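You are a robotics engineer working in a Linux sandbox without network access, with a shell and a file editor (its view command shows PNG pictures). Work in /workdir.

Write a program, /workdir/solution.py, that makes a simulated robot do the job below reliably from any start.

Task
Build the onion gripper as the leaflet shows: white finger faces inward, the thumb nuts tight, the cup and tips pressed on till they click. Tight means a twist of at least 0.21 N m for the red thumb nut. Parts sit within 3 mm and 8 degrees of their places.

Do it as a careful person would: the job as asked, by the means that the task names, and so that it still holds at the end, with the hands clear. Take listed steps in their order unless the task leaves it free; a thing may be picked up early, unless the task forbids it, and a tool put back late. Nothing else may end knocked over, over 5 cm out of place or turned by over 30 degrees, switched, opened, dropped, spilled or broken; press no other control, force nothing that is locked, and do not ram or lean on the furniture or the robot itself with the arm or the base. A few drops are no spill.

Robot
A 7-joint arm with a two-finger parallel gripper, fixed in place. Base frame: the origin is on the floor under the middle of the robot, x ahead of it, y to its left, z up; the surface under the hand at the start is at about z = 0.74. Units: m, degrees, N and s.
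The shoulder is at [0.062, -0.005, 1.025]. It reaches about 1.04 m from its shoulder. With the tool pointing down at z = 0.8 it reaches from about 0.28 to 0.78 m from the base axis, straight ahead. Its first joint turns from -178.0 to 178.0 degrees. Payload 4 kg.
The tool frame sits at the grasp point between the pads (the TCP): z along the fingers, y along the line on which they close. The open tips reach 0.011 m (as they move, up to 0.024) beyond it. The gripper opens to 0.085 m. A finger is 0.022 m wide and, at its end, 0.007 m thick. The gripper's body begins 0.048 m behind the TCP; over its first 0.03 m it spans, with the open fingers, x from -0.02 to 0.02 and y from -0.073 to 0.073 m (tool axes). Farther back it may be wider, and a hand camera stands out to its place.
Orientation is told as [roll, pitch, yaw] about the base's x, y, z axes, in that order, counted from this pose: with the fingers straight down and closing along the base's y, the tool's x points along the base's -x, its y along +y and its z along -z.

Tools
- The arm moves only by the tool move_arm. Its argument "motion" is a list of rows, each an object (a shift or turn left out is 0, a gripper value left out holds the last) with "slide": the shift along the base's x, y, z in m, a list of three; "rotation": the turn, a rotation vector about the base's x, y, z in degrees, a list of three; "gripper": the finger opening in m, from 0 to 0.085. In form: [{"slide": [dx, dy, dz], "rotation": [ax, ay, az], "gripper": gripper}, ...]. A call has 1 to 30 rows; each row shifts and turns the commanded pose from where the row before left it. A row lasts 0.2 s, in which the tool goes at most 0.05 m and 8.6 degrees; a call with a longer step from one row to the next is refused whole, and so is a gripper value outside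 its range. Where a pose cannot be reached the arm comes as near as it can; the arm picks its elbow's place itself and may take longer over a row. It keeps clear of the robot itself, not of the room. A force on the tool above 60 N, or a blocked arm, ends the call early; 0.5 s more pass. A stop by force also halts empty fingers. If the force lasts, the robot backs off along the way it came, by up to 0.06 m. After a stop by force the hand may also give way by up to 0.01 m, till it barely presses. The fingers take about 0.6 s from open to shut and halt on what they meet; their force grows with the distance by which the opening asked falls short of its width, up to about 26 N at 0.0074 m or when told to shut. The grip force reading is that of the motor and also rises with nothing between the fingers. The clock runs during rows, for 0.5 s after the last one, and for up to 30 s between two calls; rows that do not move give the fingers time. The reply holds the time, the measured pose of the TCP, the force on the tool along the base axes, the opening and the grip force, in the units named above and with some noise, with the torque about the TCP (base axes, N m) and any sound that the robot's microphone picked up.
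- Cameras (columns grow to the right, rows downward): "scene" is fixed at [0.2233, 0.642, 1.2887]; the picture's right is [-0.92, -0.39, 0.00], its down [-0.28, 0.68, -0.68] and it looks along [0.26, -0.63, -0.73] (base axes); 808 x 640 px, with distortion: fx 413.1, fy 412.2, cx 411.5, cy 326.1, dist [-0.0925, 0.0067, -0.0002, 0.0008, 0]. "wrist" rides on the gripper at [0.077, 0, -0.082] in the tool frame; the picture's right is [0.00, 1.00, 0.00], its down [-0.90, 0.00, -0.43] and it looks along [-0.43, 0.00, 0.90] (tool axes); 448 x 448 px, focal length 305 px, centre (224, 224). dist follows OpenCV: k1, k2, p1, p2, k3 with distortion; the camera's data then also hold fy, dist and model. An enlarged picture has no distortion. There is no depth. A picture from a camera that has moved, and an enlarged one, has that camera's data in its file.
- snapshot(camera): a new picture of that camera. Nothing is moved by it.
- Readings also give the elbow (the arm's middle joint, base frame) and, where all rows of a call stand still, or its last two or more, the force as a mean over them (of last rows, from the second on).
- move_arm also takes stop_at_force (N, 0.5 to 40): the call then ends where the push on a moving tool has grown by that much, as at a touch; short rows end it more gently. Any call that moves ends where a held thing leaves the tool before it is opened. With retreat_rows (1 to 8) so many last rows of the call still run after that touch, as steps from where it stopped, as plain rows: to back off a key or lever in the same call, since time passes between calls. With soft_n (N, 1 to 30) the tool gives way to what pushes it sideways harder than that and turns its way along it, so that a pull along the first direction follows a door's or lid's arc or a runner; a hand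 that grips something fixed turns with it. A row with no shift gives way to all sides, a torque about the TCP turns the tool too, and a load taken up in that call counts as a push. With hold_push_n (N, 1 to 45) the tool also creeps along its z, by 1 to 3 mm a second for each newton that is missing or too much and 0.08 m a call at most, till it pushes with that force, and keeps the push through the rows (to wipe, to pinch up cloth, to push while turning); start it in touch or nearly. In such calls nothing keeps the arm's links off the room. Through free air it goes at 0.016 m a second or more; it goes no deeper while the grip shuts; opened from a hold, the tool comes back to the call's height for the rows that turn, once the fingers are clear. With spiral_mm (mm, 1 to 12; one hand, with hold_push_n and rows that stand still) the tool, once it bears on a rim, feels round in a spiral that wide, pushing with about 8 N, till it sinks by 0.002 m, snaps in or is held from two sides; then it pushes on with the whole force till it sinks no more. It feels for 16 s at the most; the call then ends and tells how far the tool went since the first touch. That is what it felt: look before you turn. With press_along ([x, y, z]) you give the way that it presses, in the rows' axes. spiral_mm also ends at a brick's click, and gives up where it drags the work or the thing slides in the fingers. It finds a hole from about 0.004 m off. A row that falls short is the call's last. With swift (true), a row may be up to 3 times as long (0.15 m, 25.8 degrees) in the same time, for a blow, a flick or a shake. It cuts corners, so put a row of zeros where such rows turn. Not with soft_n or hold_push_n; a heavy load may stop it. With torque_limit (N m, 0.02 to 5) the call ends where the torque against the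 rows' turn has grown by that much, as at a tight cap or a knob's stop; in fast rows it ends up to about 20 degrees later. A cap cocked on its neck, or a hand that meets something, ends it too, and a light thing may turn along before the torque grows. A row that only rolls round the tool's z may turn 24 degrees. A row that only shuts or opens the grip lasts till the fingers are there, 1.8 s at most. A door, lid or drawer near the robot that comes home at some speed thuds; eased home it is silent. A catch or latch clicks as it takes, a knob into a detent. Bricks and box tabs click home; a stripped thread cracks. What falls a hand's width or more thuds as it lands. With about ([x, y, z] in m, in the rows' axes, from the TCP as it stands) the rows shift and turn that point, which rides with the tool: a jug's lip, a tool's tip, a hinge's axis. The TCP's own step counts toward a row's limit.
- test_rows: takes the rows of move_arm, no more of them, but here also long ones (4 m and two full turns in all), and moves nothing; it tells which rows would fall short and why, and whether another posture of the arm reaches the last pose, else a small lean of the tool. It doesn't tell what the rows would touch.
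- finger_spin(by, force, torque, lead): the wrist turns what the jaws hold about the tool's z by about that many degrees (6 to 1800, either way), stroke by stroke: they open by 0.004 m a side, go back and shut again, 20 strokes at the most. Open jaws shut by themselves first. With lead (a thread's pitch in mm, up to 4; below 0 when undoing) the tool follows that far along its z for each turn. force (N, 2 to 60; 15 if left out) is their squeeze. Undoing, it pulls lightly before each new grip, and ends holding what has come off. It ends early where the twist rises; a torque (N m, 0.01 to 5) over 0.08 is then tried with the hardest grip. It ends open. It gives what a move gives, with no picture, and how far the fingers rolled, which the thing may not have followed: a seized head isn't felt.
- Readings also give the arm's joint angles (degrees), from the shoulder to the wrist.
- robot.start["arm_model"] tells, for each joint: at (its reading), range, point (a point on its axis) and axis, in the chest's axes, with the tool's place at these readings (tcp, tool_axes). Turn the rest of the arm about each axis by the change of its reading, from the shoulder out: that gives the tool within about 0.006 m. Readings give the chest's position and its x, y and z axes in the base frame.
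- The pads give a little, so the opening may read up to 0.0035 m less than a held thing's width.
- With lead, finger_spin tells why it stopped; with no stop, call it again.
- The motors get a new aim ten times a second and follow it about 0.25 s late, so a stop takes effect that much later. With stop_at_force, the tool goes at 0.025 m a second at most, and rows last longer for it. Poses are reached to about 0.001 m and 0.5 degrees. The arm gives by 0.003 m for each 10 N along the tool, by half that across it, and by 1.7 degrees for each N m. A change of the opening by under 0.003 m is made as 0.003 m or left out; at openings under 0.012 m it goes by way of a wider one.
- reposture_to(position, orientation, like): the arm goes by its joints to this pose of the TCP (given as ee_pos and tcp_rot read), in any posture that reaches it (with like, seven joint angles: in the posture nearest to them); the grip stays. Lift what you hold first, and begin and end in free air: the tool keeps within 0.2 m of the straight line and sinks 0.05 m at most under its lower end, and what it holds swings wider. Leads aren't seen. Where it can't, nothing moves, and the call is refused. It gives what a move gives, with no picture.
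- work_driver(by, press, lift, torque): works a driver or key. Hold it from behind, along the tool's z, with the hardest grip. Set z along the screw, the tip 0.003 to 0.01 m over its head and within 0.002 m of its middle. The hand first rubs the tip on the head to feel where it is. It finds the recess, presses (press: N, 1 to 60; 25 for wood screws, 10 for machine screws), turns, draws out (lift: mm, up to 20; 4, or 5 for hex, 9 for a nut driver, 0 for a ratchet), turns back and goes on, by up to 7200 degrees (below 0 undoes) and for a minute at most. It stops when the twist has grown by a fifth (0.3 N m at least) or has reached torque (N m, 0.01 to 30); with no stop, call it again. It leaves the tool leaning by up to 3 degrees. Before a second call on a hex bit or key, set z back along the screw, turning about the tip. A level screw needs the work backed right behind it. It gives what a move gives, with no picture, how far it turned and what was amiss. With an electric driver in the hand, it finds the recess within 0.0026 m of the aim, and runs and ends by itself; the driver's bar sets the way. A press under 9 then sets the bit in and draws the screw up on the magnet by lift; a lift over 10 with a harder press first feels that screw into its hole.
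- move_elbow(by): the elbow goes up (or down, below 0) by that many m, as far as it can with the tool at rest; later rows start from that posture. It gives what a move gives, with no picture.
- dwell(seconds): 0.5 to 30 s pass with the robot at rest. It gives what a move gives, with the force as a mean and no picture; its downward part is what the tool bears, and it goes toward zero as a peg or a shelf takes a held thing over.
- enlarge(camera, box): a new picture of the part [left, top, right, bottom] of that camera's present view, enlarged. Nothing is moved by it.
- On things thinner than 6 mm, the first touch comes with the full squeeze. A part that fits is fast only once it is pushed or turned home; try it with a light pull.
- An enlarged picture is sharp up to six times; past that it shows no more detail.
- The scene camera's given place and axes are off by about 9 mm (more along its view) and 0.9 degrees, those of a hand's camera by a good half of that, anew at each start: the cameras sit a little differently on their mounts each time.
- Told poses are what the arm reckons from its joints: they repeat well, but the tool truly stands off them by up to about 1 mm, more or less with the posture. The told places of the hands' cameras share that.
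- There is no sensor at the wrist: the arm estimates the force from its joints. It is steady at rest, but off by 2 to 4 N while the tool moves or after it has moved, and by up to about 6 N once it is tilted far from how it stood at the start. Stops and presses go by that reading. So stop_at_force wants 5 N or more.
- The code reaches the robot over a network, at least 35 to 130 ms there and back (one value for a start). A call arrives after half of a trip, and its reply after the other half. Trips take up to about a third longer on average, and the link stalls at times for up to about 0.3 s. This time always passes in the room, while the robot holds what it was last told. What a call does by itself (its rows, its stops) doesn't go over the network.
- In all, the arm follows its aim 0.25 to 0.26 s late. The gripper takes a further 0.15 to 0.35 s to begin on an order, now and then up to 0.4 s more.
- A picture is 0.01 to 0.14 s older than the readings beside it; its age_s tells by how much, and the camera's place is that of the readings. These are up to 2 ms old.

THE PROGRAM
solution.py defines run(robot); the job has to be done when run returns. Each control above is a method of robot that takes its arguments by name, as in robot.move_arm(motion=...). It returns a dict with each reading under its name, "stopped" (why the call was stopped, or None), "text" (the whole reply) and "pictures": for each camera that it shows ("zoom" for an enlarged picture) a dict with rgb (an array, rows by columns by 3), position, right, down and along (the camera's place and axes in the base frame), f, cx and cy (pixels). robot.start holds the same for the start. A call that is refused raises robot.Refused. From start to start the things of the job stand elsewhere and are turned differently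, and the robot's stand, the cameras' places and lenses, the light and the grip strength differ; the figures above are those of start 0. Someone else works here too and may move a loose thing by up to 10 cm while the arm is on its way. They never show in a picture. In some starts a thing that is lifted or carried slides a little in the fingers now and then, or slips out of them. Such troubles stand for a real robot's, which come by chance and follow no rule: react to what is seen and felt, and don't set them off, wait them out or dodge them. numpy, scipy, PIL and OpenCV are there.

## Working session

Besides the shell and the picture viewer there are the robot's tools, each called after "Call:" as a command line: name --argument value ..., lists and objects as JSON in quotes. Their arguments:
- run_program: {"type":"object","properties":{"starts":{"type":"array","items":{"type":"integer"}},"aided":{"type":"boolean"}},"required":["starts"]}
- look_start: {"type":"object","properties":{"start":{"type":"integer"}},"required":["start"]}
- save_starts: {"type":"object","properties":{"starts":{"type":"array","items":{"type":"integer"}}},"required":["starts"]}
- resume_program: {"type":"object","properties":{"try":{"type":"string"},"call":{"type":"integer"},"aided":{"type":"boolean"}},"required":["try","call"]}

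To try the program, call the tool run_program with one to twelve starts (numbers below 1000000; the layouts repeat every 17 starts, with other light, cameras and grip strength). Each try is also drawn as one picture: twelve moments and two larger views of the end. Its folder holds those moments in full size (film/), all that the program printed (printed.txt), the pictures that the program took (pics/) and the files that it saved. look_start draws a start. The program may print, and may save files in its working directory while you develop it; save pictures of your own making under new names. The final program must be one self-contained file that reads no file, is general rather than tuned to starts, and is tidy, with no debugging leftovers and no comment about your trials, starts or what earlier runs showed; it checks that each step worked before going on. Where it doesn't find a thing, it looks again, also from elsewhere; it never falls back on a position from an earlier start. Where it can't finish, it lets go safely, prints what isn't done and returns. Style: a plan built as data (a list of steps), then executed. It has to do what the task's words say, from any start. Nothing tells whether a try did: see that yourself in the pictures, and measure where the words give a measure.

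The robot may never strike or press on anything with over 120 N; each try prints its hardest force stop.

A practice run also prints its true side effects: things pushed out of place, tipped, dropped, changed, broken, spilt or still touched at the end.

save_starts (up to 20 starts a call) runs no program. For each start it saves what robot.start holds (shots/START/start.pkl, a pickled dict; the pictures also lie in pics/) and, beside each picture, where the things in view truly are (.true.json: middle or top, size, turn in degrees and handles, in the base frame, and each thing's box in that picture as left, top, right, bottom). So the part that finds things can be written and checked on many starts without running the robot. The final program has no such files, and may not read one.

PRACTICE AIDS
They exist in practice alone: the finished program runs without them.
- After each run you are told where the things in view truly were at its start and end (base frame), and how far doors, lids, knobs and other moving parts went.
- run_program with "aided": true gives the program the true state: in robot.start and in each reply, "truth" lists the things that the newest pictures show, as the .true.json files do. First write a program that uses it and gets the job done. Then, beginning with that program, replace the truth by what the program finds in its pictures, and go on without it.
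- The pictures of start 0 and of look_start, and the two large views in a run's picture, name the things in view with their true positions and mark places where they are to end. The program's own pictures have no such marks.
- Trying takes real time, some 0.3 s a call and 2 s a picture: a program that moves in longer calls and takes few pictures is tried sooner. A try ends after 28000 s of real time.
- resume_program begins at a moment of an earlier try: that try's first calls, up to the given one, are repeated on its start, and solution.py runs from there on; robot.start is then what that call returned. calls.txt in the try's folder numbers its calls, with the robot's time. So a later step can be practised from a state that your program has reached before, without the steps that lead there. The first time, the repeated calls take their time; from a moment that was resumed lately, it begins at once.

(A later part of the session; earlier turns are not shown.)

Call:
run_program --starts '[0,1,2,3,4,5,6,7,8,9,10,11]'

```text
start 0: the program ran to its end; ended at 288 s after 176 calls; force stops 0; side effects: none; picture: runs/034_start0/film.png
truly, at the start (base frame, m): gripper palm middle [0.466, 0.235, 0.774], turned -60.0 degrees; bellows finger middle [0.314, 0.528, 0.791], turned 67.0 degrees; bellows finger middle [0.218, 0.472, 0.791], turned -65.0 degrees; bellows finger middle [0.34, 0.473, 0.791], turned -40.0 degrees; bellows finger middle [0.387, 0.433, 0.791], turned -40.0 degrees; spacer sleeve middle [0.551, 0.111, 0.751], turned -45.0 degrees; spacer sleeve middle [0.595, 0.067, 0.751], turned -45.0 degrees; spacer sleeve middle [0.622, 0.039, 0.751], turned -150.0 degrees; spacer sleeve middle [0.683, -0.021, 0.751], turned -45.0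 degrees; suction stem middle [0.301, 0.589, 0.771], turned -46.0 degrees; clamp plate middle [0.705, 0.133, 0.761], turned -45.0 degrees; red thumb nut middle [0.511, 0.069, 0.752], turned -45.0 degrees; finger tip middle [0.276, 0.455, 0.756], turned 131.0 degrees; red thumb nut middle [0.554, 0.026, 0.752], turned -45.0 degrees; finger tip middle [0.194, 0.52, 0.756], turned -85.0 degrees; red thumb nut middle [0.598, -0.018, 0.752], turned -45.0 degrees
truly, at the end (base frame, m): gripper palm middle [0.466, 0.235, 0.774], turned -60.0 degrees; bellows finger middle [0.314, 0.528, 0.791], turned 67.0 degrees; bellows finger middle [0.218, 0.472, 0.791], turned -65.0 degrees; bellows finger middle [0.291, 0.433, 0.758], turned 14.0 degrees; bellows finger middle [0.387, 0.433, 0.791], turned -36.0 degrees; spacer sleeve middle [0.551, 0.111, 0.751], turned -45.0 degrees; spacer sleeve middle [0.595, 0.067, 0.751], turned -45.0 degrees; spacer sleeve middle [0.622, 0.039, 0.751], turned -150.0 degrees; spacer sleeve middle [0.683, -0.021, 0.751], turned -45.0 degrees; suction stem middle [0.358, 0.461, 0.758], turned 0.0 degrees; clamp plate middle [0.705, 0.133, 0.761], turned -45.0 degrees; red thumb nut middle [0.511, 0.069, 0.752], turned -45.0 degrees; finger tip middle [0.275, 0.456, 0.756], turned 132.0 degrees; red thumb nut middle [0.554, 0.026, 0.752], turned -45.0 degrees; finger tip middle [0.194, 0.52, 0.756], turned -85.0 degrees; red thumb nut middle [0.598, -0.018, 0.752], turned -45.0 degrees
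stem in: the stem slipped out of the hand
stem in: there is no way to take the part
stem in: there is no way to take the part
stem in: there is no way to take the part
stem in: there is no way to take the part
stem in: there is no way to take the part
GAVE UP at stem in
real 280 cpu 96

start 1: the program ran to its end; ended at 69 s after 52 calls; force stops 0; side effects: none; picture: runs/034_start1/film.png
truly, at the start (base frame, m): gripper palm middle [0.458, 0.256, 0.774], turned -164.0 degrees; bellows finger middle [0.291, 0.625, 0.791], turned 50.0 degrees; bellows finger middle [0.318, 0.543, 0.791], turned 146.0 degrees; bellows finger middle [0.386, 0.505, 0.791], turned -45.0 degrees; bellows finger middle [0.43, 0.461, 0.791], turned -45.0 degrees; spacer sleeve middle [0.587, 0.146, 0.751], turned -45.0 degrees; spacer sleeve middle [0.631, 0.102, 0.751], turned -45.0 degrees; spacer sleeve middle [0.65, 0.066, 0.751], turned -71.0 degrees; spacer sleeve middle [0.718, 0.014, 0.751], turned -45.0 degrees; suction stem middle [0.237, 0.524, 0.775], turned -102.0 degrees; clamp plate middle [0.74, 0.168, 0.761], turned -45.0 degrees; red thumb nut middle [0.546, 0.105, 0.752], turned -45.0 degrees; finger tip middle [0.326, 0.484, 0.756], turned -156.0 degrees; red thumb nut middle [0.59, 0.061, 0.752], turned -45.0 degrees; finger tip middle [0.217, 0.462, 0.756], turned -78.0 degrees; red thumb nut middle [0.634, 0.017, 0.752], turned -45.0 degrees
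truly, at the end (base frame, m): gripper palm middle [0.458, 0.256, 0.774], turned -164.0 degrees; bellows finger middle [0.291, 0.625, 0.791], turned 50.0 degrees; bellows finger middle [0.318, 0.543, 0.791], turned 146.0 degrees; bellows finger middle [0.386, 0.505, 0.791], turned -45.0 degrees; bellows finger middle [0.43, 0.461, 0.791], turned -45.0 degrees; spacer sleeve middle [0.587, 0.146, 0.751], turned -45.0 degrees; spacer sleeve middle [0.631, 0.102, 0.751], turned -45.0 degrees; spacer sleeve middle [0.65, 0.066, 0.751], turned -71.0 degrees; spacer sleeve middle [0.718, 0.014, 0.751], turned -45.0 degrees; suction stem middle [0.458, 0.257, 0.795], turned -141.0 degrees; clamp plate middle [0.74, 0.168, 0.761], turned -45.0 degrees; red thumb nut middle [0.546, 0.105, 0.752], turned -45.0 degrees; finger tip middle [0.326, 0.484, 0.756], turned -156.0 degrees; red thumb nut middle [0.59, 0.061, 0.752], turned -45.0 degrees; finger tip middle [0.217, 0.462, 0.756], turned -78.0 degrees; red thumb nut middle [0.634, 0.017, 0.752], turned -45.0 degrees
stem in: the stem slipped out of the hand
real 55 cpu 7

start 2: the program ran to its end; ended at 252 s after 191 calls; force stops 0; side effects: none; picture: runs/034_start2/film.png
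truly, at the start (base frame, m): gripper palm middle [0.571, 0.299, 0.774], turned 29.0 degrees; bellows finger middle [0.256, 0.5, 0.791], turned -88.0 degrees; bellows finger middle [0.435, 0.586, 0.791], turned -71.0 degrees; bellows finger middle [0.449, 0.523, 0.791], turned -43.0 degrees; bellows finger middle [0.494, 0.48, 0.791], turned -43.0 degrees; spacer sleeve middle [0.658, 0.146, 0.751], turned -45.0 degrees; spacer sleeve middle [0.701, 0.102, 0.751], turned -45.0 degrees; spacer sleeve middle [0.732, 0.042, 0.751], turned -68.0 degrees; spacer sleeve middle [0.809, -0.008, 0.751], turned 71.0 degrees; suction stem middle [0.292, 0.537, 0.775], turned 142.0 degrees; clamp plate middle [0.811, 0.168, 0.761], turned -45.0 degrees; red thumb nut middle [0.617, 0.105, 0.752], turned -45.0 degrees; finger tip middle [0.37, 0.488, 0.756], turned 48.0 degrees; red thumb nut middle [0.66, 0.061, 0.752], turned -45.0 degrees; finger tip middle [0.355, 0.583, 0.756], turned 0.0 degrees; red thumb nut middle [0.704, 0.017, 0.752], turned -45.0 degrees
truly, at the end (base frame, m): gripper palm middle [0.571, 0.299, 0.774], turned 29.0 degrees; bellows finger middle [0.256, 0.5, 0.791], turned -88.0 degrees; bellows finger middle [0.435, 0.586, 0.791], turned -71.0 degrees; bellows finger middle [0.449, 0.523, 0.791], turned -43.0 degrees; bellows finger middle [0.494, 0.48, 0.791], turned -43.0 degrees; spacer sleeve middle [0.594, 0.378, 0.783], turned -35.0 degrees; spacer sleeve middle [0.492, 0.321, 0.783], turned -50.0 degrees; spacer sleeve middle [0.549, 0.221, 0.783], turned -72.0 degrees; spacer sleeve middle [0.65, 0.277, 0.783], turned 99.0 degrees; suction stem middle [0.571, 0.299, 0.795], turned 111.0 degrees; clamp plate middle [0.811, 0.168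, 0.761], turned -45.0 degrees; red thumb nut middle [0.617, 0.105, 0.752], turned -45.0 degrees; finger tip middle [0.37, 0.488, 0.756], turned 48.0 degrees; red thumb nut middle [0.66, 0.061, 0.752], turned -45.0 degrees; finger tip middle [0.355, 0.583, 0.756], turned 0.0 degrees; red thumb nut middle [0.704, 0.017, 0.752], turned -45.0 degrees
sleeve 2 on: the sleeve slipped out of the hand
real 211 cpu 20

start 3: the program ran to its end; ended at 218 s after 174 calls; force stops 0; side effects: none; picture: runs/034_start3/film.png
truly, at the start (base frame, m): gripper palm middle [0.568, 0.239, 0.774], turned 148.0 degrees; bellows finger middle [0.385, 0.573, 0.791], turned 52.0 degrees; bellows finger middle [0.467, 0.519, 0.791], turned -134.0 degrees; bellows finger middle [0.488, 0.474, 0.791], turned -46.0 degrees; bellows finger middle [0.532, 0.43, 0.791], turned -46.0 degrees; spacer sleeve middle [0.693, 0.111, 0.751], turned -45.0 degrees; spacer sleeve middle [0.737, 0.067, 0.751], turned -45.0 degrees; spacer sleeve middle [0.792, 0.029, 0.751], turned 38.0 degrees; spacer sleeve middle [0.824, -0.021, 0.751], turned -45.0 degrees; suction stem middle [0.447, 0.613, 0.771], turned -22.0 degrees; clamp plate middle [0.846, 0.133, 0.761], turned -45.0 degrees; red thumb nut middle [0.652, 0.07, 0.752], turned -45.0 degrees; finger tip middle [0.302, 0.466, 0.756], turned -46.0 degrees; red thumb nut middle [0.696, 0.026, 0.752], turned -45.0 degrees; finger tip middle [0.373, 0.419, 0.756], turned 78.0 degrees; red thumb nut middle [0.74, -0.018, 0.752], turned -45.0 degrees
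truly, at the end (base frame, m): gripper palm middle [0.568, 0.239, 0.774], turned 148.0 degrees; bellows finger middle [0.385, 0.573, 0.791], turned 52.0 degrees; bellows finger middle [0.467, 0.519, 0.791], turned -134.0 degrees; bellows finger middle [0.488, 0.474, 0.791], turned -46.0 degrees; bellows finger middle [0.532, 0.43, 0.791], turned -46.0 degrees; spacer sleeve middle [0.648, 0.258, 0.783], turned -36.0 degrees; spacer sleeve middle [0.587, 0.16, 0.783], turned -79.0 degrees; spacer sleeve middle [0.488, 0.221, 0.783], turned 94.0 degrees; spacer sleeve middle [0.549, 0.318, 0.783], turned -42.0 degrees; suction stem middle [0.568, 0.24, 0.795], turned -51.0 degrees; clamp plate middle [0.846, 0.133, 0.761], turned -45.0 degrees; red thumb nut middle [0.652, 0.07, 0.752], turned -45.0 degrees; finger tip middle [0.302, 0.466, 0.756], turned -46.0 degrees; red thumb nut middle [0.696, 0.026, 0.752], turned -45.0 degrees; finger tip middle [0.373, 0.419, 0.756], turned 78.0 degrees; red thumb nut middle [0.74, -0.018, 0.752], turned -45.0 degrees
sleeve 1 on: the sleeve does not stand as it seemed to
sleeve 3 on: the sleeve slipped out of the hand
real 177 cpu 22

start 4: the program ran to its end; ended at 374 s after 305 calls; force stops 0; side effects: none; picture: runs/034_start4/film.png
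truly, at the start (base frame, m): gripper palm middle [0.411, 0.217, 0.774], turned -76.0 degrees; bellows finger middle [0.263, 0.557, 0.791], turned -45.0 degrees; bellows finger middle [0.336, 0.523, 0.791], turned 27.0 degrees; bellows finger middle [0.351, 0.47, 0.791], turned -45.0 degrees; bellows finger middle [0.394, 0.426, 0.791], turned -45.0 degrees; spacer sleeve middle [0.551, 0.111, 0.751], turned -45.0 degrees; spacer sleeve middle [0.595, 0.067, 0.751], turned -45.0 degrees; spacer sleeve middle [0.609, 0.024, 0.751], turned 73.0 degrees; spacer sleeve middle [0.683, -0.041, 0.751], turned 118.0 degrees; suction stem middle [0.244, 0.504, 0.775], turned -121.0 degrees; clamp plate middle [0.705, 0.133, 0.761], turned -45.0 degrees; red thumb nut middle [0.511, 0.069, 0.752], turned -45.0 degrees; finger tip middle [0.237, 0.445, 0.756], turned 94.0 degrees; red thumb nut middle [0.554, 0.026, 0.752], turned -45.0 degrees; finger tip middle [0.173, 0.479, 0.756], turned -175.0 degrees; red thumb nut middle [0.598, -0.018, 0.752], turned -45.0 degrees
truly, at the end (base frame, m): gripper palm middle [0.411, 0.217, 0.774], turned -76.0 degrees; bellows finger middle [0.422, 0.169, 0.811], turned -166.0 degrees; bellows finger middle [0.399, 0.266, 0.811], turned 13.0 degrees; bellows finger middle [0.363, 0.205, 0.811], turned 103.0 degrees; bellows finger middle [0.459, 0.229, 0.811], turned -76.0 degrees; spacer sleeve middle [0.454, 0.288, 0.783], turned -39.0 degrees; spacer sleeve middle [0.367, 0.147, 0.783], turned 9.0 degrees; spacer sleeve middle [0.481, 0.175, 0.783], turned 54.0 degrees; spacer sleeve middle [0.341, 0.261, 0.783], turned 158.0 degrees; suction stem middle [0.41, 0.217, 0.795], turned -167.0 degrees; clamp plate middle [0.705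, 0.133, 0.761], turned -45.0 degrees; red thumb nut middle [0.511, 0.069, 0.752], turned -45.0 degrees; finger tip middle [0.237, 0.445, 0.756], turned 94.0 degrees; red thumb nut middle [0.554, 0.026, 0.752], turned -45.0 degrees; finger tip middle [0.173, 0.479, 0.756], turned -175.0 degrees; red thumb nut middle [0.598, -0.018, 0.752], turned -45.0 degrees
finger 2 in: the finger slipped out of the hand
real 310 cpu 36

start 5: the program ran to its end; ended at 427 s after 338 calls; force stops 0; side effects: none; picture: runs/034_start5/film.png
truly, at the start (base frame, m): gripper palm middle [0.596, 0.298, 0.774], turned -40.0 degrees; bellows finger middle [0.327, 0.565, 0.791], turned -30.0 degrees; bellows finger middle [0.416, 0.567, 0.791], turned -39.0 degrees; bellows finger middle [0.465, 0.528, 0.791], turned -39.0 degrees; bellows finger middle [0.513, 0.49, 0.791], turned -39.0 degrees; spacer sleeve middle [0.658, 0.146, 0.751], turned -45.0 degrees; spacer sleeve middle [0.701, 0.102, 0.751], turned -45.0 degrees; spacer sleeve middle [0.745, 0.058, 0.751], turned -45.0 degrees; spacer sleeve middle [0.789, 0.014, 0.751], turned -45.0 degrees; suction stem middle [0.386, 0.531, 0.775], turned -19.0 degrees; clamp plate middle [0.811, 0.168, 0.761], turned -45.0 degrees; red thumb nut middle [0.617, 0.105, 0.752], turned -45.0 degrees; finger tip middle [0.379, 0.47, 0.756], turned 77.0 degrees; red thumb nut middle [0.66, 0.061, 0.752], turned -45.0 degrees; finger tip middle [0.316, 0.497, 0.756], turned 20.0 degrees; red thumb nut middle [0.704, 0.017, 0.752], turned -45.0 degrees
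truly, at the end (base frame, m): gripper palm middle [0.596, 0.298, 0.774], turned -40.0 degrees; bellows finger middle [0.628, 0.337, 0.811], turned -40.0 degrees; bellows finger middle [0.564, 0.26, 0.811], turned 140.0 degrees; bellows finger middle [0.634, 0.266, 0.811], turned -129.0 degrees; bellows finger middle [0.557, 0.33, 0.811], turned 50.0 degrees; spacer sleeve middle [0.514, 0.291, 0.783], turned -29.0 degrees; spacer sleeve middle [0.588, 0.38, 0.783], turned -29.0 degrees; spacer sleeve middle [0.678, 0.306, 0.783], turned -24.0 degrees; spacer sleeve middle [0.603, 0.216, 0.783], turned -24.0 degrees; suction stem middle [0.596, 0.298, 0.795], turned -13.0 degrees; clamp plate middle [0.811, 0.168, 0.761], turned -45.0 degrees; red thumb nut middle [0.617, 0.105, 0.752], turned -45.0 degrees; finger tip middle [0.379, 0.47, 0.756], turned 77.0 degrees; red thumb nut middle [0.66, 0.061, 0.752], turned -45.0 degrees; finger tip middle [0.316, 0.497, 0.756], turned 20.0 degrees; red thumb nut middle [0.704, 0.017, 0.752], turned -45.0 degrees
finger 3 in: the finger slipped out of the hand
real 344 cpu 49

start 6: the program ran to its end; ended at 571 s after 480 calls; force stops 0; side effects: none; picture: runs/034_start6/film.png
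truly, at the start (base frame, m): gripper palm middle [0.458, 0.213, 0.774], turned -56.0 degrees; bellows finger middle [0.369, 0.513, 0.791], turned 115.0 degrees; bellows finger middle [0.292, 0.534, 0.791], turned -98.0 degrees; bellows finger middle [0.413, 0.471, 0.791], turned -47.0 degrees; bellows finger middle [0.455, 0.425, 0.791], turned -47.0 degrees; spacer sleeve middle [0.623, 0.108, 0.751], turned -43.0 degrees; spacer sleeve middle [0.669, 0.065, 0.751], turned -43.0 degrees; spacer sleeve middle [0.701, 0.053, 0.751], turned 23.0 degrees; spacer sleeve middle [0.759, -0.019, 0.751], turned -43.0 degrees; suction stem middle [0.305, 0.481, 0.775], turned -47.0 degrees; clamp plate middle [0.776, 0.135, 0.761], turned -43.0 degrees; red thumb nut middle [0.584, 0.066, 0.752], turned -43.0 degrees; finger tip middle [0.253, 0.5, 0.756], turned 165.0 degrees; red thumb nut middle [0.629, 0.023, 0.752], turned -43.0 degrees; finger tip middle [0.317, 0.433, 0.756], turned 56.0 degrees; red thumb nut middle [0.674, -0.019, 0.752], turned -43.0 degrees
truly, at the end (base frame, m): gripper palm middle [0.458, 0.212, 0.774], turned -56.0 degrees; bellows finger middle [0.43, 0.254, 0.811], turned 34.0 degrees; bellows finger middle [0.486, 0.171, 0.811], turned -146.0 degrees; bellows finger middle [0.417, 0.184, 0.811], turned 124.0 degrees; bellows finger middle [0.499, 0.24, 0.811], turned -56.0 degrees; suction stem middle [0.457, 0.212, 0.795], turned -88.0 degrees; clamp plate middle [0.459, 0.213, 0.793], turned 34.0 degrees; red thumb nut middle [0.378, 0.228, 0.81], turned -54.0 degrees; finger tip middle [0.253, 0.5, 0.756], turned 165.0 degrees; red thumb nut middle [0.473, 0.293, 0.81], turned 36.0 degrees; finger tip middle [0.317, 0.434,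 0.756], turned 56.0 degrees; red thumb nut middle [0.539, 0.197, 0.81], turned 11.0 degrees; finger tip middle [0.311, 0.376, 0.756], turned -47.0 degrees; red thumb nut middle [0.443, 0.132, 0.81], turned 36.0 degrees; finger tip middle [0.353, 0.33, 0.756], turned -47.0 degrees; suction cup middle [0.373, 0.408, 0.759], turned -47.0 degrees
sleeve 4 on: the sleeve does not stand as it seemed to
nut 1 on: the nut slipped out of the hand
real 444 cpu 46

start 7: the program ran to its end; ended at 474 s after 409 calls; force stops 0; side effects: none; picture: runs/034_start7/film.png
truly, at the start (base frame, m): gripper palm middle [0.515, 0.166, 0.774], turned 78.0 degrees; bellows finger middle [0.366, 0.493, 0.791], turned -144.0 degrees; bellows finger middle [0.3, 0.446, 0.791], turned -59.0 degrees; bellows finger middle [0.455, 0.43, 0.791], turned -45.0 degrees; bellows finger middle [0.499, 0.386, 0.791], turned -45.0 degrees; spacer sleeve middle [0.658, 0.075, 0.751], turned -45.0 degrees; spacer sleeve middle [0.701, 0.031, 0.751], turned -45.0 degrees; spacer sleeve middle [0.745, -0.012, 0.751], turned -45.0 degrees; spacer sleeve middle [0.816, -0.066, 0.751], turned -55.0 degrees; suction stem middle [0.347, 0.406, 0.775], turned 152.0 degrees; clamp plate middle [0.811, 0.097, 0.761], turned -45.0 degrees; red thumb nut middle [0.617, 0.034, 0.752], turned -45.0 degrees; finger tip middle [0.268, 0.418, 0.756], turned -45.0 degrees; red thumb nut middle [0.66, -0.01, 0.752], turned -45.0 degrees; finger tip middle [0.296, 0.386, 0.756], turned -150.0 degrees; red thumb nut middle [0.704, -0.053, 0.752], turned -45.0 degrees
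truly, at the end (base frame, m): gripper palm middle [0.515, 0.166, 0.774], turned 78.0 degrees; bellows finger middle [0.466, 0.176, 0.811], turned 78.0 degrees; bellows finger middle [0.505, 0.117, 0.811], turned 168.0 degrees; bellows finger middle [0.564, 0.156, 0.811], turned -102.0 degrees; bellows finger middle [0.526, 0.215, 0.811], turned -12.0 degrees; suction stem middle [0.515, 0.167, 0.795], turned 80.0 degrees; clamp plate middle [0.516, 0.167, 0.793], turned -12.0 degrees; red thumb nut middle [0.447, 0.121, 0.81], turned -11.0 degrees; finger tip middle [0.268, 0.418, 0.756], turned -45.0 degrees; red thumb nut middle [0.584, 0.211, 0.81], turned -11.0 degrees; finger tip middle [0.296, 0.386, 0.756], turned -150.0 degrees; red thumb nut middle [0.471, 0.235, 0.81], turned -101.0 degrees; finger tip middle [0.356, 0.331, 0.756], turned -45.0 degrees; red thumb nut middle [0.56, 0.098, 0.81], turned 103.0 degrees; finger tip middle [0.4, 0.287, 0.756], turned -45.0 degrees; suction cup middle [0.417, 0.365, 0.759], turned -45.0 degrees
sleeve 4 on: the sleeve does not stand as it seemed to
nut 2 on: the nut slipped out of the hand
real 377 cpu 34

start 8: the program ran to its end; ended at 1291 s after 1066 calls; force stops 0; side effects: grip cup on the floor; picture: runs/034_start8/film.png
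truly, at the start (base frame, m): gripper palm middle [0.403, 0.216, 0.774], turned 128.0 degrees; bellows finger middle [0.188, 0.513, 0.791], turned -4.0 degrees; bellows finger middle [0.257, 0.477, 0.791], turned 57.0 degrees; bellows finger middle [0.351, 0.47, 0.791], turned -45.0 degrees; bellows finger middle [0.394, 0.426, 0.791], turned -45.0 degrees; spacer sleeve middle [0.552, 0.11, 0.751], turned -45.0 degrees; spacer sleeve middle [0.595, 0.066, 0.751], turned -45.0 degrees; spacer sleeve middle [0.625, 0.023, 0.751], turned -178.0 degrees; spacer sleeve middle [0.666, -0.025, 0.751], turned 124.0 degrees; suction stem middle [0.32, 0.591, 0.771], turned -54.0 degrees; clamp plate middle [0.705, 0.132, 0.761], turned -45.0 degrees; red thumb nut middle [0.511, 0.069, 0.752], turned -45.0 degrees; finger tip middle [0.286, 0.551, 0.756], turned -174.0 degrees; red thumb nut middle [0.554, 0.025, 0.752], turned -45.0 degrees; finger tip middle [0.298, 0.456, 0.756], turned -176.0 degrees; red thumb nut middle [0.598, -0.018, 0.752], turned -45.0 degrees
truly, at the end (base frame, m): gripper palm middle [0.403, 0.216, 0.774], turned 128.0 degrees; bellows finger middle [0.434, 0.177, 0.811], turned -142.0 degrees; bellows finger middle [0.373, 0.255, 0.811], turned 38.0 degrees; bellows finger middle [0.364, 0.185, 0.811], turned 128.0 degrees; bellows finger middle [0.443, 0.246, 0.811], turned -52.0 degrees; suction stem middle [0.403, 0.215, 0.795], turned -76.0 degrees; clamp plate middle [0.403, 0.216, 0.793], turned -52.0 degrees; red thumb nut middle [0.485, 0.206, 0.81], turned -72.0 degrees; finger tip middle [0.286, 0.551, 0.756], turned -174.0 degrees; red thumb nut middle [0.393, 0.134, 0.81], turned 38.0 degrees; finger tip middle [0.298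, 0.456, 0.756], turned -176.0 degrees; red thumb nut middle [0.413, 0.297, 0.81], turned 38.0 degrees; finger tip middle [0.252, 0.371, 0.756], turned -45.0 degrees; red thumb nut middle [0.322, 0.226, 0.81], turned -52.0 degrees; finger tip middle [0.296, 0.327, 0.756], turned -45.0 degrees; suction cup middle [-0.019, 0.889, 0.015], turned 171.0 degrees
cup on: the cup slipped out of the hand
cup on: no cup was found
cup on: no cup was found
cup on: no cup was found
cup on: no cup was found
cup on: no cup was found
GAVE UP at cup on
real 967 cpu 192

start 9: the program ran to its end; ended at 306 s after 223 calls; force stops 0; side effects: none; picture: runs/034_start9/film.png
truly, at the start (base frame, m): gripper palm middle [0.537, 0.247, 0.774], turned -27.0 degrees; bellows finger middle [0.283, 0.491, 0.791], turned 100.0 degrees; bellows finger middle [0.383, 0.522, 0.791], turned -46.0 degrees; bellows finger middle [0.426, 0.477, 0.791], turned -46.0 degrees; bellows finger middle [0.469, 0.432, 0.791], turned -46.0 degrees; spacer sleeve middle [0.622, 0.11, 0.751], turned -45.0 degrees; spacer sleeve middle [0.666, 0.066, 0.751], turned -45.0 degrees; spacer sleeve middle [0.71, 0.007, 0.751], turned -134.0 degrees; spacer sleeve middle [0.752, -0.007, 0.751], turned -166.0 degrees; suction stem middle [0.339, 0.462, 0.775], turned 65.0 degrees; clamp plate middle [0.776, 0.132, 0.761], turned -45.0 degrees; red thumb nut middle [0.581, 0.069, 0.752], turned -45.0 degrees; finger tip middle [0.239, 0.471, 0.756], turned -46.0 degrees; red thumb nut middle [0.625, 0.025, 0.752], turned -45.0 degrees; finger tip middle [0.319, 0.548, 0.756], turned 10.0 degrees; red thumb nut middle [0.669, -0.018, 0.752], turned -45.0 degrees
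truly, at the end (base frame, m): gripper palm middle [0.537, 0.247, 0.774], turned -27.0 degrees; bellows finger middle [0.283, 0.491, 0.791], turned 100.0 degrees; bellows finger middle [0.383, 0.522, 0.791], turned -46.0 degrees; bellows finger middle [0.426, 0.477, 0.791], turned -46.0 degrees; bellows finger middle [0.469, 0.432, 0.791], turned -46.0 degrees; spacer sleeve middle [0.622, 0.11, 0.751], turned -52.0 degrees; spacer sleeve middle [0.666, 0.067, 0.751], turned -45.0 degrees; spacer sleeve middle [0.712, 0.008, 0.751], turned -132.0 degrees; spacer sleeve middle [0.796, 0.006, 0.751], turned -164.0 degrees; suction stem middle [0.536, 0.247, 0.795], turned 69.0 degrees; clamp plate middle [0.776, 0.132, 0.761], turned -45.0 degrees; red thumb nut middle [0.581, 0.069, 0.752], turned -45.0 degrees; finger tip middle [0.239, 0.471, 0.756], turned -46.0 degrees; red thumb nut middle [0.625, 0.025, 0.752], turned -45.0 degrees; finger tip middle [0.319, 0.548, 0.756], turned 10.0 degrees; red thumb nut middle [0.669, -0.018, 0.752], turned -45.0 degrees
sleeve 1 on: the sleeve does not stand as it seemed to
sleeve 1 on: the arm did not get there: it fell short
sleeve 1 on: the arm did not get there: it fell short
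sleeve 1 on: the arm did not get there: it fell short
sleeve 1 on: the arm did not get there: it fell short
sleeve 1 on: the arm did not get there: it fell short
GAVE UP at sleeve 1 on
real 255 cpu 42

start 10: the program ran to its end; ended at 868 s after 676 calls; force stops 0; side effects: none; picture: runs/034_start10/film.png
truly, at the start (base frame, m): gripper palm middle [0.548, 0.135, 0.774], turned 37.0 degrees; bellows finger middle [0.445, 0.473, 0.787], turned -28.0 degrees; bellows finger middle [0.392, 0.398, 0.791], turned -164.0 degrees; bellows finger middle [0.457, 0.364, 0.791], turned -45.0 degrees; bellows finger middle [0.5, 0.32, 0.791], turned -45.0 degrees; spacer sleeve middle [0.658, 0.005, 0.751], turned -45.0 degrees; spacer sleeve middle [0.701, -0.039, 0.751], turned -45.0 degrees; spacer sleeve middle [0.804, -0.153, 0.751], turned 88.0 degrees; spacer sleeve middle [0.711, -0.075, 0.751], turned -150.0 degrees; suction stem middle [0.315, 0.373, 0.775], turned -4.0 degrees; clamp plate middle [0.811, 0.026, 0.761], turned -45.0 degrees; red thumb nut middle [0.617, -0.037, 0.752], turned -45.0 degrees; finger tip middle [0.27, 0.352, 0.756], turned -45.0 degrees; red thumb nut middle [0.66, -0.08, 0.752], turned -45.0 degrees; finger tip middle [0.365, 0.332, 0.756], turned 95.0 degrees; red thumb nut middle [0.704, -0.124, 0.752], turned -45.0 degrees
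truly, at the end (base frame, m): gripper palm middle [0.548, 0.135, 0.774], turned 37.0 degrees; bellows finger middle [0.578, 0.095, 0.811], turned -144.0 degrees; bellows finger middle [0.519, 0.175, 0.811], turned 37.0 degrees; bellows finger middle [0.589, 0.165, 0.811], turned -53.0 degrees; bellows finger middle [0.508, 0.106, 0.811], turned 127.0 degrees; suction stem middle [0.548, 0.135, 0.795], turned -42.0 degrees; clamp plate middle [0.549, 0.135, 0.793], turned 37.0 degrees; red thumb nut middle [0.56, 0.216, 0.81], turned 37.0 degrees; finger tip middle [0.578, 0.095, 0.862], turned -70.0 degrees; red thumb nut middle [0.467, 0.147, 0.81], turned -30.0 degrees; finger tip middle [0.519, 0.175, 0.862], turned 84.0 degrees; red thumb nut middle [0.536, 0.054, 0.81], turned 59.0 degrees; finger tip middle [0.508, 0.106, 0.862], turned -143.0 degrees; red thumb nut middle [0.629, 0.123, 0.81], turned -32.0 degrees; finger tip middle [0.589, 0.165, 0.862], turned -128.0 degrees; suction cup middle [0.548, 0.135, 0.833], turned -98.0 degrees
sleeve 1 on: the sleeve does not stand as it seemed to
tip 1 on: the tip slipped out of the hand
tip 4 on: the arm did not get there: it fell short
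tip 4 on: the arm did not get there: it fell short
real 701 cpu 82

start 11: the program ran to its end; ended at 646 s after 579 calls; force stops 0; side effects: none; picture: runs/034_start11/film.png
truly, at the start (base frame, m): gripper palm middle [0.59, 0.249, 0.774], turned -21.0 degrees; bellows finger middle [0.39, 0.55, 0.791], turned 0.0 degrees; bellows finger middle [0.433, 0.526, 0.791], turned -45.0 degrees; bellows finger middle [0.492, 0.47, 0.791], turned -45.0 degrees; bellows finger middle [0.536, 0.426, 0.791], turned -45.0 degrees; spacer sleeve middle [0.693, 0.111, 0.751], turned -45.0 degrees; spacer sleeve middle [0.737, 0.067, 0.751], turned -45.0 degrees; spacer sleeve middle [0.781, 0.023, 0.751], turned -45.0 degrees; spacer sleeve middle [0.856, -0.032, 0.751], turned 94.0 degrees; suction stem middle [0.384, 0.476, 0.775], turned -45.0 degrees; clamp plate middle [0.846, 0.133, 0.761], turned -45.0 degrees; red thumb nut middle [0.652, 0.07, 0.752], turned -45.0 degrees; finger tip middle [0.336, 0.498, 0.756], turned 24.0 degrees; red thumb nut middle [0.696, 0.026, 0.752], turned -45.0 degrees; finger tip middle [0.379, 0.417, 0.756], turned -153.0 degrees; red thumb nut middle [0.74, -0.018, 0.752], turned -45.0 degrees
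truly, at the end (base frame, m): gripper palm middle [0.59, 0.249, 0.774], turned -21.0 degrees; bellows finger middle [0.544, 0.267, 0.811], turned 69.0 degrees; bellows finger middle [0.572, 0.203, 0.811], turned 159.0 degrees; bellows finger middle [0.637, 0.232, 0.811], turned -111.0 degrees; bellows finger middle [0.608, 0.296, 0.811], turned -21.0 degrees; suction stem middle [0.589, 0.249, 0.795], turned -81.0 degrees; clamp plate middle [0.59, 0.249, 0.793], turned -20.0 degrees; red thumb nut middle [0.556, 0.324, 0.81], turned 69.0 degrees; finger tip middle [0.637, 0.232, 0.863], turned 43.0 degrees; red thumb nut middle [0.515, 0.216, 0.81], turned -21.0 degrees; finger tip middle [0.544, 0.267, 0.862], turned -137.0 degrees; red thumb nut middle [0.665, 0.283, 0.81], turned -21.0 degrees; finger tip middle [0.572, 0.203, 0.863], turned -110.0 degrees; red thumb nut middle [0.623, 0.174, 0.81], turned 57.0 degrees; finger tip middle [0.608, 0.296, 0.863], turned -110.0 degrees; suction cup middle [0.589, 0.249, 0.833], turned -66.0 degrees
tip 2 on: the tip slipped out of the hand
real 547 cpu 58
```

```bash
cd /workdir; sed -n '/sleeve 1 on/,$p' runs/034_start9/notes.txt | grep -v STATE | cut -c1-170 | head -24; n=$(grep -m1 "fell short" runs/034_start9/notes.txt | sed 's/^\[\([0-9]*\).*/\1/'); awk -v n=$n '$1>n-6 && $1<=n+2' runs/034_start9/trace.txt | grep move | cut -c1-200; echo; grep -B3 "fell short" runs/034_start10/notes.txt | cut -c1-170;  n=$(grep -m1 "fell short" runs/034_start10/notes.txt | sed 's/^\[\([0-9]*\).*/\1/'); awk -v n=$n '$1>n-4 && $1<=n+1' runs/034_start10/trace.txt | grep move| cut -c1-200
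```

```text
[52 69s] ===== sleeve 1 on
[59 79s] looked for sleeve [0.536 0.589] ['finger', 'finger', 'tip', 'finger', 'tip', 'cup', 'finger', 'tip', 'tip']
[64 86s] looked for sleeve [0.108 0.286] ['finger', 'finger', 'tip', 'finger', 'tip', 'cup', 'finger', 'tip', 'tip']
[69 94s] looked for sleeve [0.746 0.004] ['nut', 'nut', 'nut', 'nut', 'plate', 'sleeve', 'sleeve', 'sleeve', 'finger', 'finger', 'tip', 'finger', 'tip', 'cup', 'finger', 
[72 98s] watch A sleeve [752.3  -6.7 744. ] 0.0 single [0.5 0.  1.5] 0.96
[75 101s] watch B sleeve agreement 0.0
[75 101s] SETBACK sleeve 1 on the sleeve does not stand as it seemed to [ 0.752 -0.007  0.792]
[82 109s] guess sleeve 0.31 [ 0.627 -0.094  0.752]
[88 119s] studied sleeve [635.8 -98.8 739.7] lean 81 -135 0.26
[88 119s] guess sleeve 0.37 [ 0.611 -0.078  0.752]
[96 132s] studied sleeve [616.4 -79.1 739.1] lean 84 -133 0.3
[96 132s] guess sleeve 0.38 [ 0.597 -0.064  0.752]
[105 146s] studied sleeve [603.  -66.  736.6] lean 89 -133 0.32
[108 151s] watch A sleeve [710.    7.7 744. ] 0.0 single [0.5 0.  1.4] 0.97
[111 154s] watch B sleeve [710.4   7.7 745.3] 0.0 single [-0.6  0.  -0.9] 0.98
[113 156s] watch C sleeve [710.4   7.6 745.2] 0.0 single [-1.  -0.4 -1.2] 1.0
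[118 160s] gripped sleeve 0.016 24.8 lean 0.3
[119 160s] held sleeve [1.96 0.18 0.   0.   0.   0.  ] 0.99 0.016
[121 165s] SETBACK sleeve 1 on the arm did not get there: it fell short [0.639 0.236 0.89 ]
[134 185s] watch A sleeve [622.3 111.  744. ] 0.0 single [0.5 0.2 1.3] 0.95
[137 189s] watch B sleeve [622.6 111.2 745.3] 0.0 single [-0.7 -0.2 -1. ] 0.94
[139 190s] watch C sleeve [622.6 111.1 745.1] 0.0 single [-0.9 -0.6 -1.3] 0.99
[141 192s] gripped sleeve 0.0148 24.8 lean 0.1
[142 192s] held sleeve [ 0.55 -0.23  0.   -0.   -0.   -0.  ] 0.97 0.0148
116 move_arm 1 {} [0.7105, 0.0084, 0.7727] [0.2, 0.0, -180.0] [-0.6, 1.7, 0.9] 0.0308 [158.3, -73.6, 118.6, 56.8, 60.1, 76.8, -27.4] 
117 move_arm 1 {} [0.7104, 0.0079, 0.7728] [0.2, 0.0, -180.0] [-0.8, 1.6, 1.0] 0.0308 [158.3, -73.6, 118.6, 56.9, 60.1, 76.8, -27.3] 
118 move_arm 1 {} [0.7102, 0.0078, 0.7728] [-0.3, 0.1, -180.0] [-0.7, 1.1, 0.5] 0.016 [157.9, -73.6, 118.4, 57.1, 60.0, 76.5, -27.2] 
120 move_arm 2 {} [0.7107, 0.0075, 0.7881] [-0.3, 0.1, -180.0] [-1.6, 0.0, 1.0] 0.016 [157.9, -72.6, 117.7, 56.4, 59.4, 77.9, -26.7] 
121 move_arm 14 {} [0.6386, 0.2364, 0.8899] [-0.4, -0.1, -152.0] [0.3, 0.8, 1.3] 0.016 [175.6, -73.7, 90.5, 58.1, 75.4, 98.0, -26.7] 
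122 move_arm 12 {} [0.7119, 0.0083, 0.7922] [-0.2, 0.6, 179.6] [-0.8, 0.6, 0.5] 0.016 [155.5, -82.0, 94.1, 56.8, 81.2, 90.4, -32.5] 
123 move_arm 18 {'stop_at_force': 7} [0.7123, 0.0078, 0.7703] [-0.2, 0.3, 180.0] [-2.0, 0.8, 2.1] 0.016 [155.5, -83.7, 95.1, 56.9, 81.9, 88.9, -32.1] stopped in row 16: the force on the tool changed b

[613 776s] gripped tip 0.0228 34.6 lean 24.4
[623 796s] guess tip 0.95 [0.393 0.392 0.744]
[631 809s] studied tip [393.4 391.6 755.3] lean 0 0 0.96
[632 815s] SETBACK tip 4 on the arm did not get there: it fell short [0.445 0.339 1.032]
[632 815s] STATE setback632.pkl call 632
[639 824s] SETBACK tip 4 on the arm did not get there: it fell short [0.399 0.348 1.033]
630 move_arm 7 {} [0.4775, 0.2749, 1.0318] [0.0, 25.3, -130.4] [-0.7, -0.3, 3.1] 0.0852 [154.8, -21.2, 112.9, 103.2, 19.9, 44.2, 2.1] 
632 move_arm 10 {} [0.4447, 0.3386, 1.0323] [0.2, 10.6, -133.0] [-1.0, -2.0, 1.5] 0.0368 [175.2, -44.7, 93.8, 85.4, 50.5, 81.8, -32.8] 
633 move_arm 1 {} [0.4446, 0.3386, 1.0323] [0.3, 10.6, -133.0] [-1.3, -1.8, 1.8] 0.0368 [175.2, -44.6, 93.8, 85.4, 50.4, 81.8, -32.7] 
```

```bash
cd /workdir; ls; ls dev; cat dev/cfg.txt; wc -l dev/[a-h]_*.py; cat dev/build.py
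```

```text
__pycache__
dev
lib0.py
m1.py
m2.py
mont.py
pics
runs
shots
solution.py
start0
__pycache__
a_head.py
b_shapes.py
build.py
c_vision.py
cfg.txt
d_seek.py
dbg.py
e_arm.py
ed.py
f_bench.py
final.py
g_grips.py
h_build.py
head.py
hook_drop.py
m13.pkl
old1
old2
old3
old4
plist.py
show.py
sol_dev.py
stats.py
t1.py
t10.py
t11.py
t12.py
t13.py
t14.py
t15.py
t16.py
t17.py
t18.py
t19.py
t2.py
t20.py
t3.py
t4.py
t5.py
t6.py
t7.py
t8.py
t9.py
{'hook': '/workdir/dev/hook_drop.py', 'drops': {0: ('stem', 0.5, 1, 2), 1: ('stem', 1.0, 1, 2), 2: ('sleeve', 0.5, 2, 6), 3: ('sleeve', 1.0, 3, 6), 4: ('finger', 0.5, 2, 10), 5: ('finger', 1.0, 3, 10), 6: ('nut', 0.5, 1, 19), 7: ('nut', 1.0, 2, 19), 8: ('cup', 0.6, 1, 22), 9: ('cup', 1.0, 1, 22), 10: ('tip', 0.5, 1, 30), 11: ('tip', 1.0, 2, 30)}, 'skip': ('turn_down',)}   83 dev/a_head.py
  125 dev/b_shapes.py
  215 dev/c_vision.py
  139 dev/d_seek.py
  199 dev/e_arm.py
  330 dev/f_bench.py
  126 dev/g_grips.py
  626 dev/h_build.py
 1843 total
import re,ast,sys
sys.path.insert(0,'/workdir/dev')
from dbg import FILES
parts=[open('/workdir/dev/'+n).read().strip('\n') for n in FILES]
src='\n\n\n'.join(parts)+'\n'
src=''.join(l for l in src.splitlines(True) if not l.lstrip().startswith('note('))
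assert 'note(' not in src and 'DEV' not in src
tree=ast.parse(src)
open('/workdir/dev/final.py','w').write(src)
# unused names
names={}
for n in ast.walk(tree):
    if isinstance(n,ast.Name): names.setdefault(n.id,[0,0])[isinstance(n.ctx,ast.Load)]+=1
    elif isinstance(n,ast.Attribute): names.setdefault(n.attr,[0,0])[isinstance(n.ctx,ast.Load)]+=1
    elif isinstance(n,ast.FunctionDef): names.setdefault(n.name,[0,0])[0]+=1
    elif isinstance(n,ast.Constant) and isinstance(n.value,str): names.setdefault(n.value,[0,0])[1]+=1
print('never read:',[k for k,v in names.items() if v[0] and not v[1]])
for f in ast.walk(tree):
    if isinstance(f,ast.FunctionDef):
        st={n.id for n in ast.walk(f) if isinstance(n,ast.Name) and isinstance(n.ctx,ast.Store)}|{a.arg for a in f.args.args}
        ld={n.id for n in ast.walk(f) if isinstance(n,ast.Name) and isinstance(n.ctx,ast.Load)}
        u=st-ld-{'_','self'}
        if u: print('unused in',f.name,u)
print(len(src.splitlines()),'lines; long:',[i+1 for i,l in enumerate(src.splitlines()) if len(l)>120])
```

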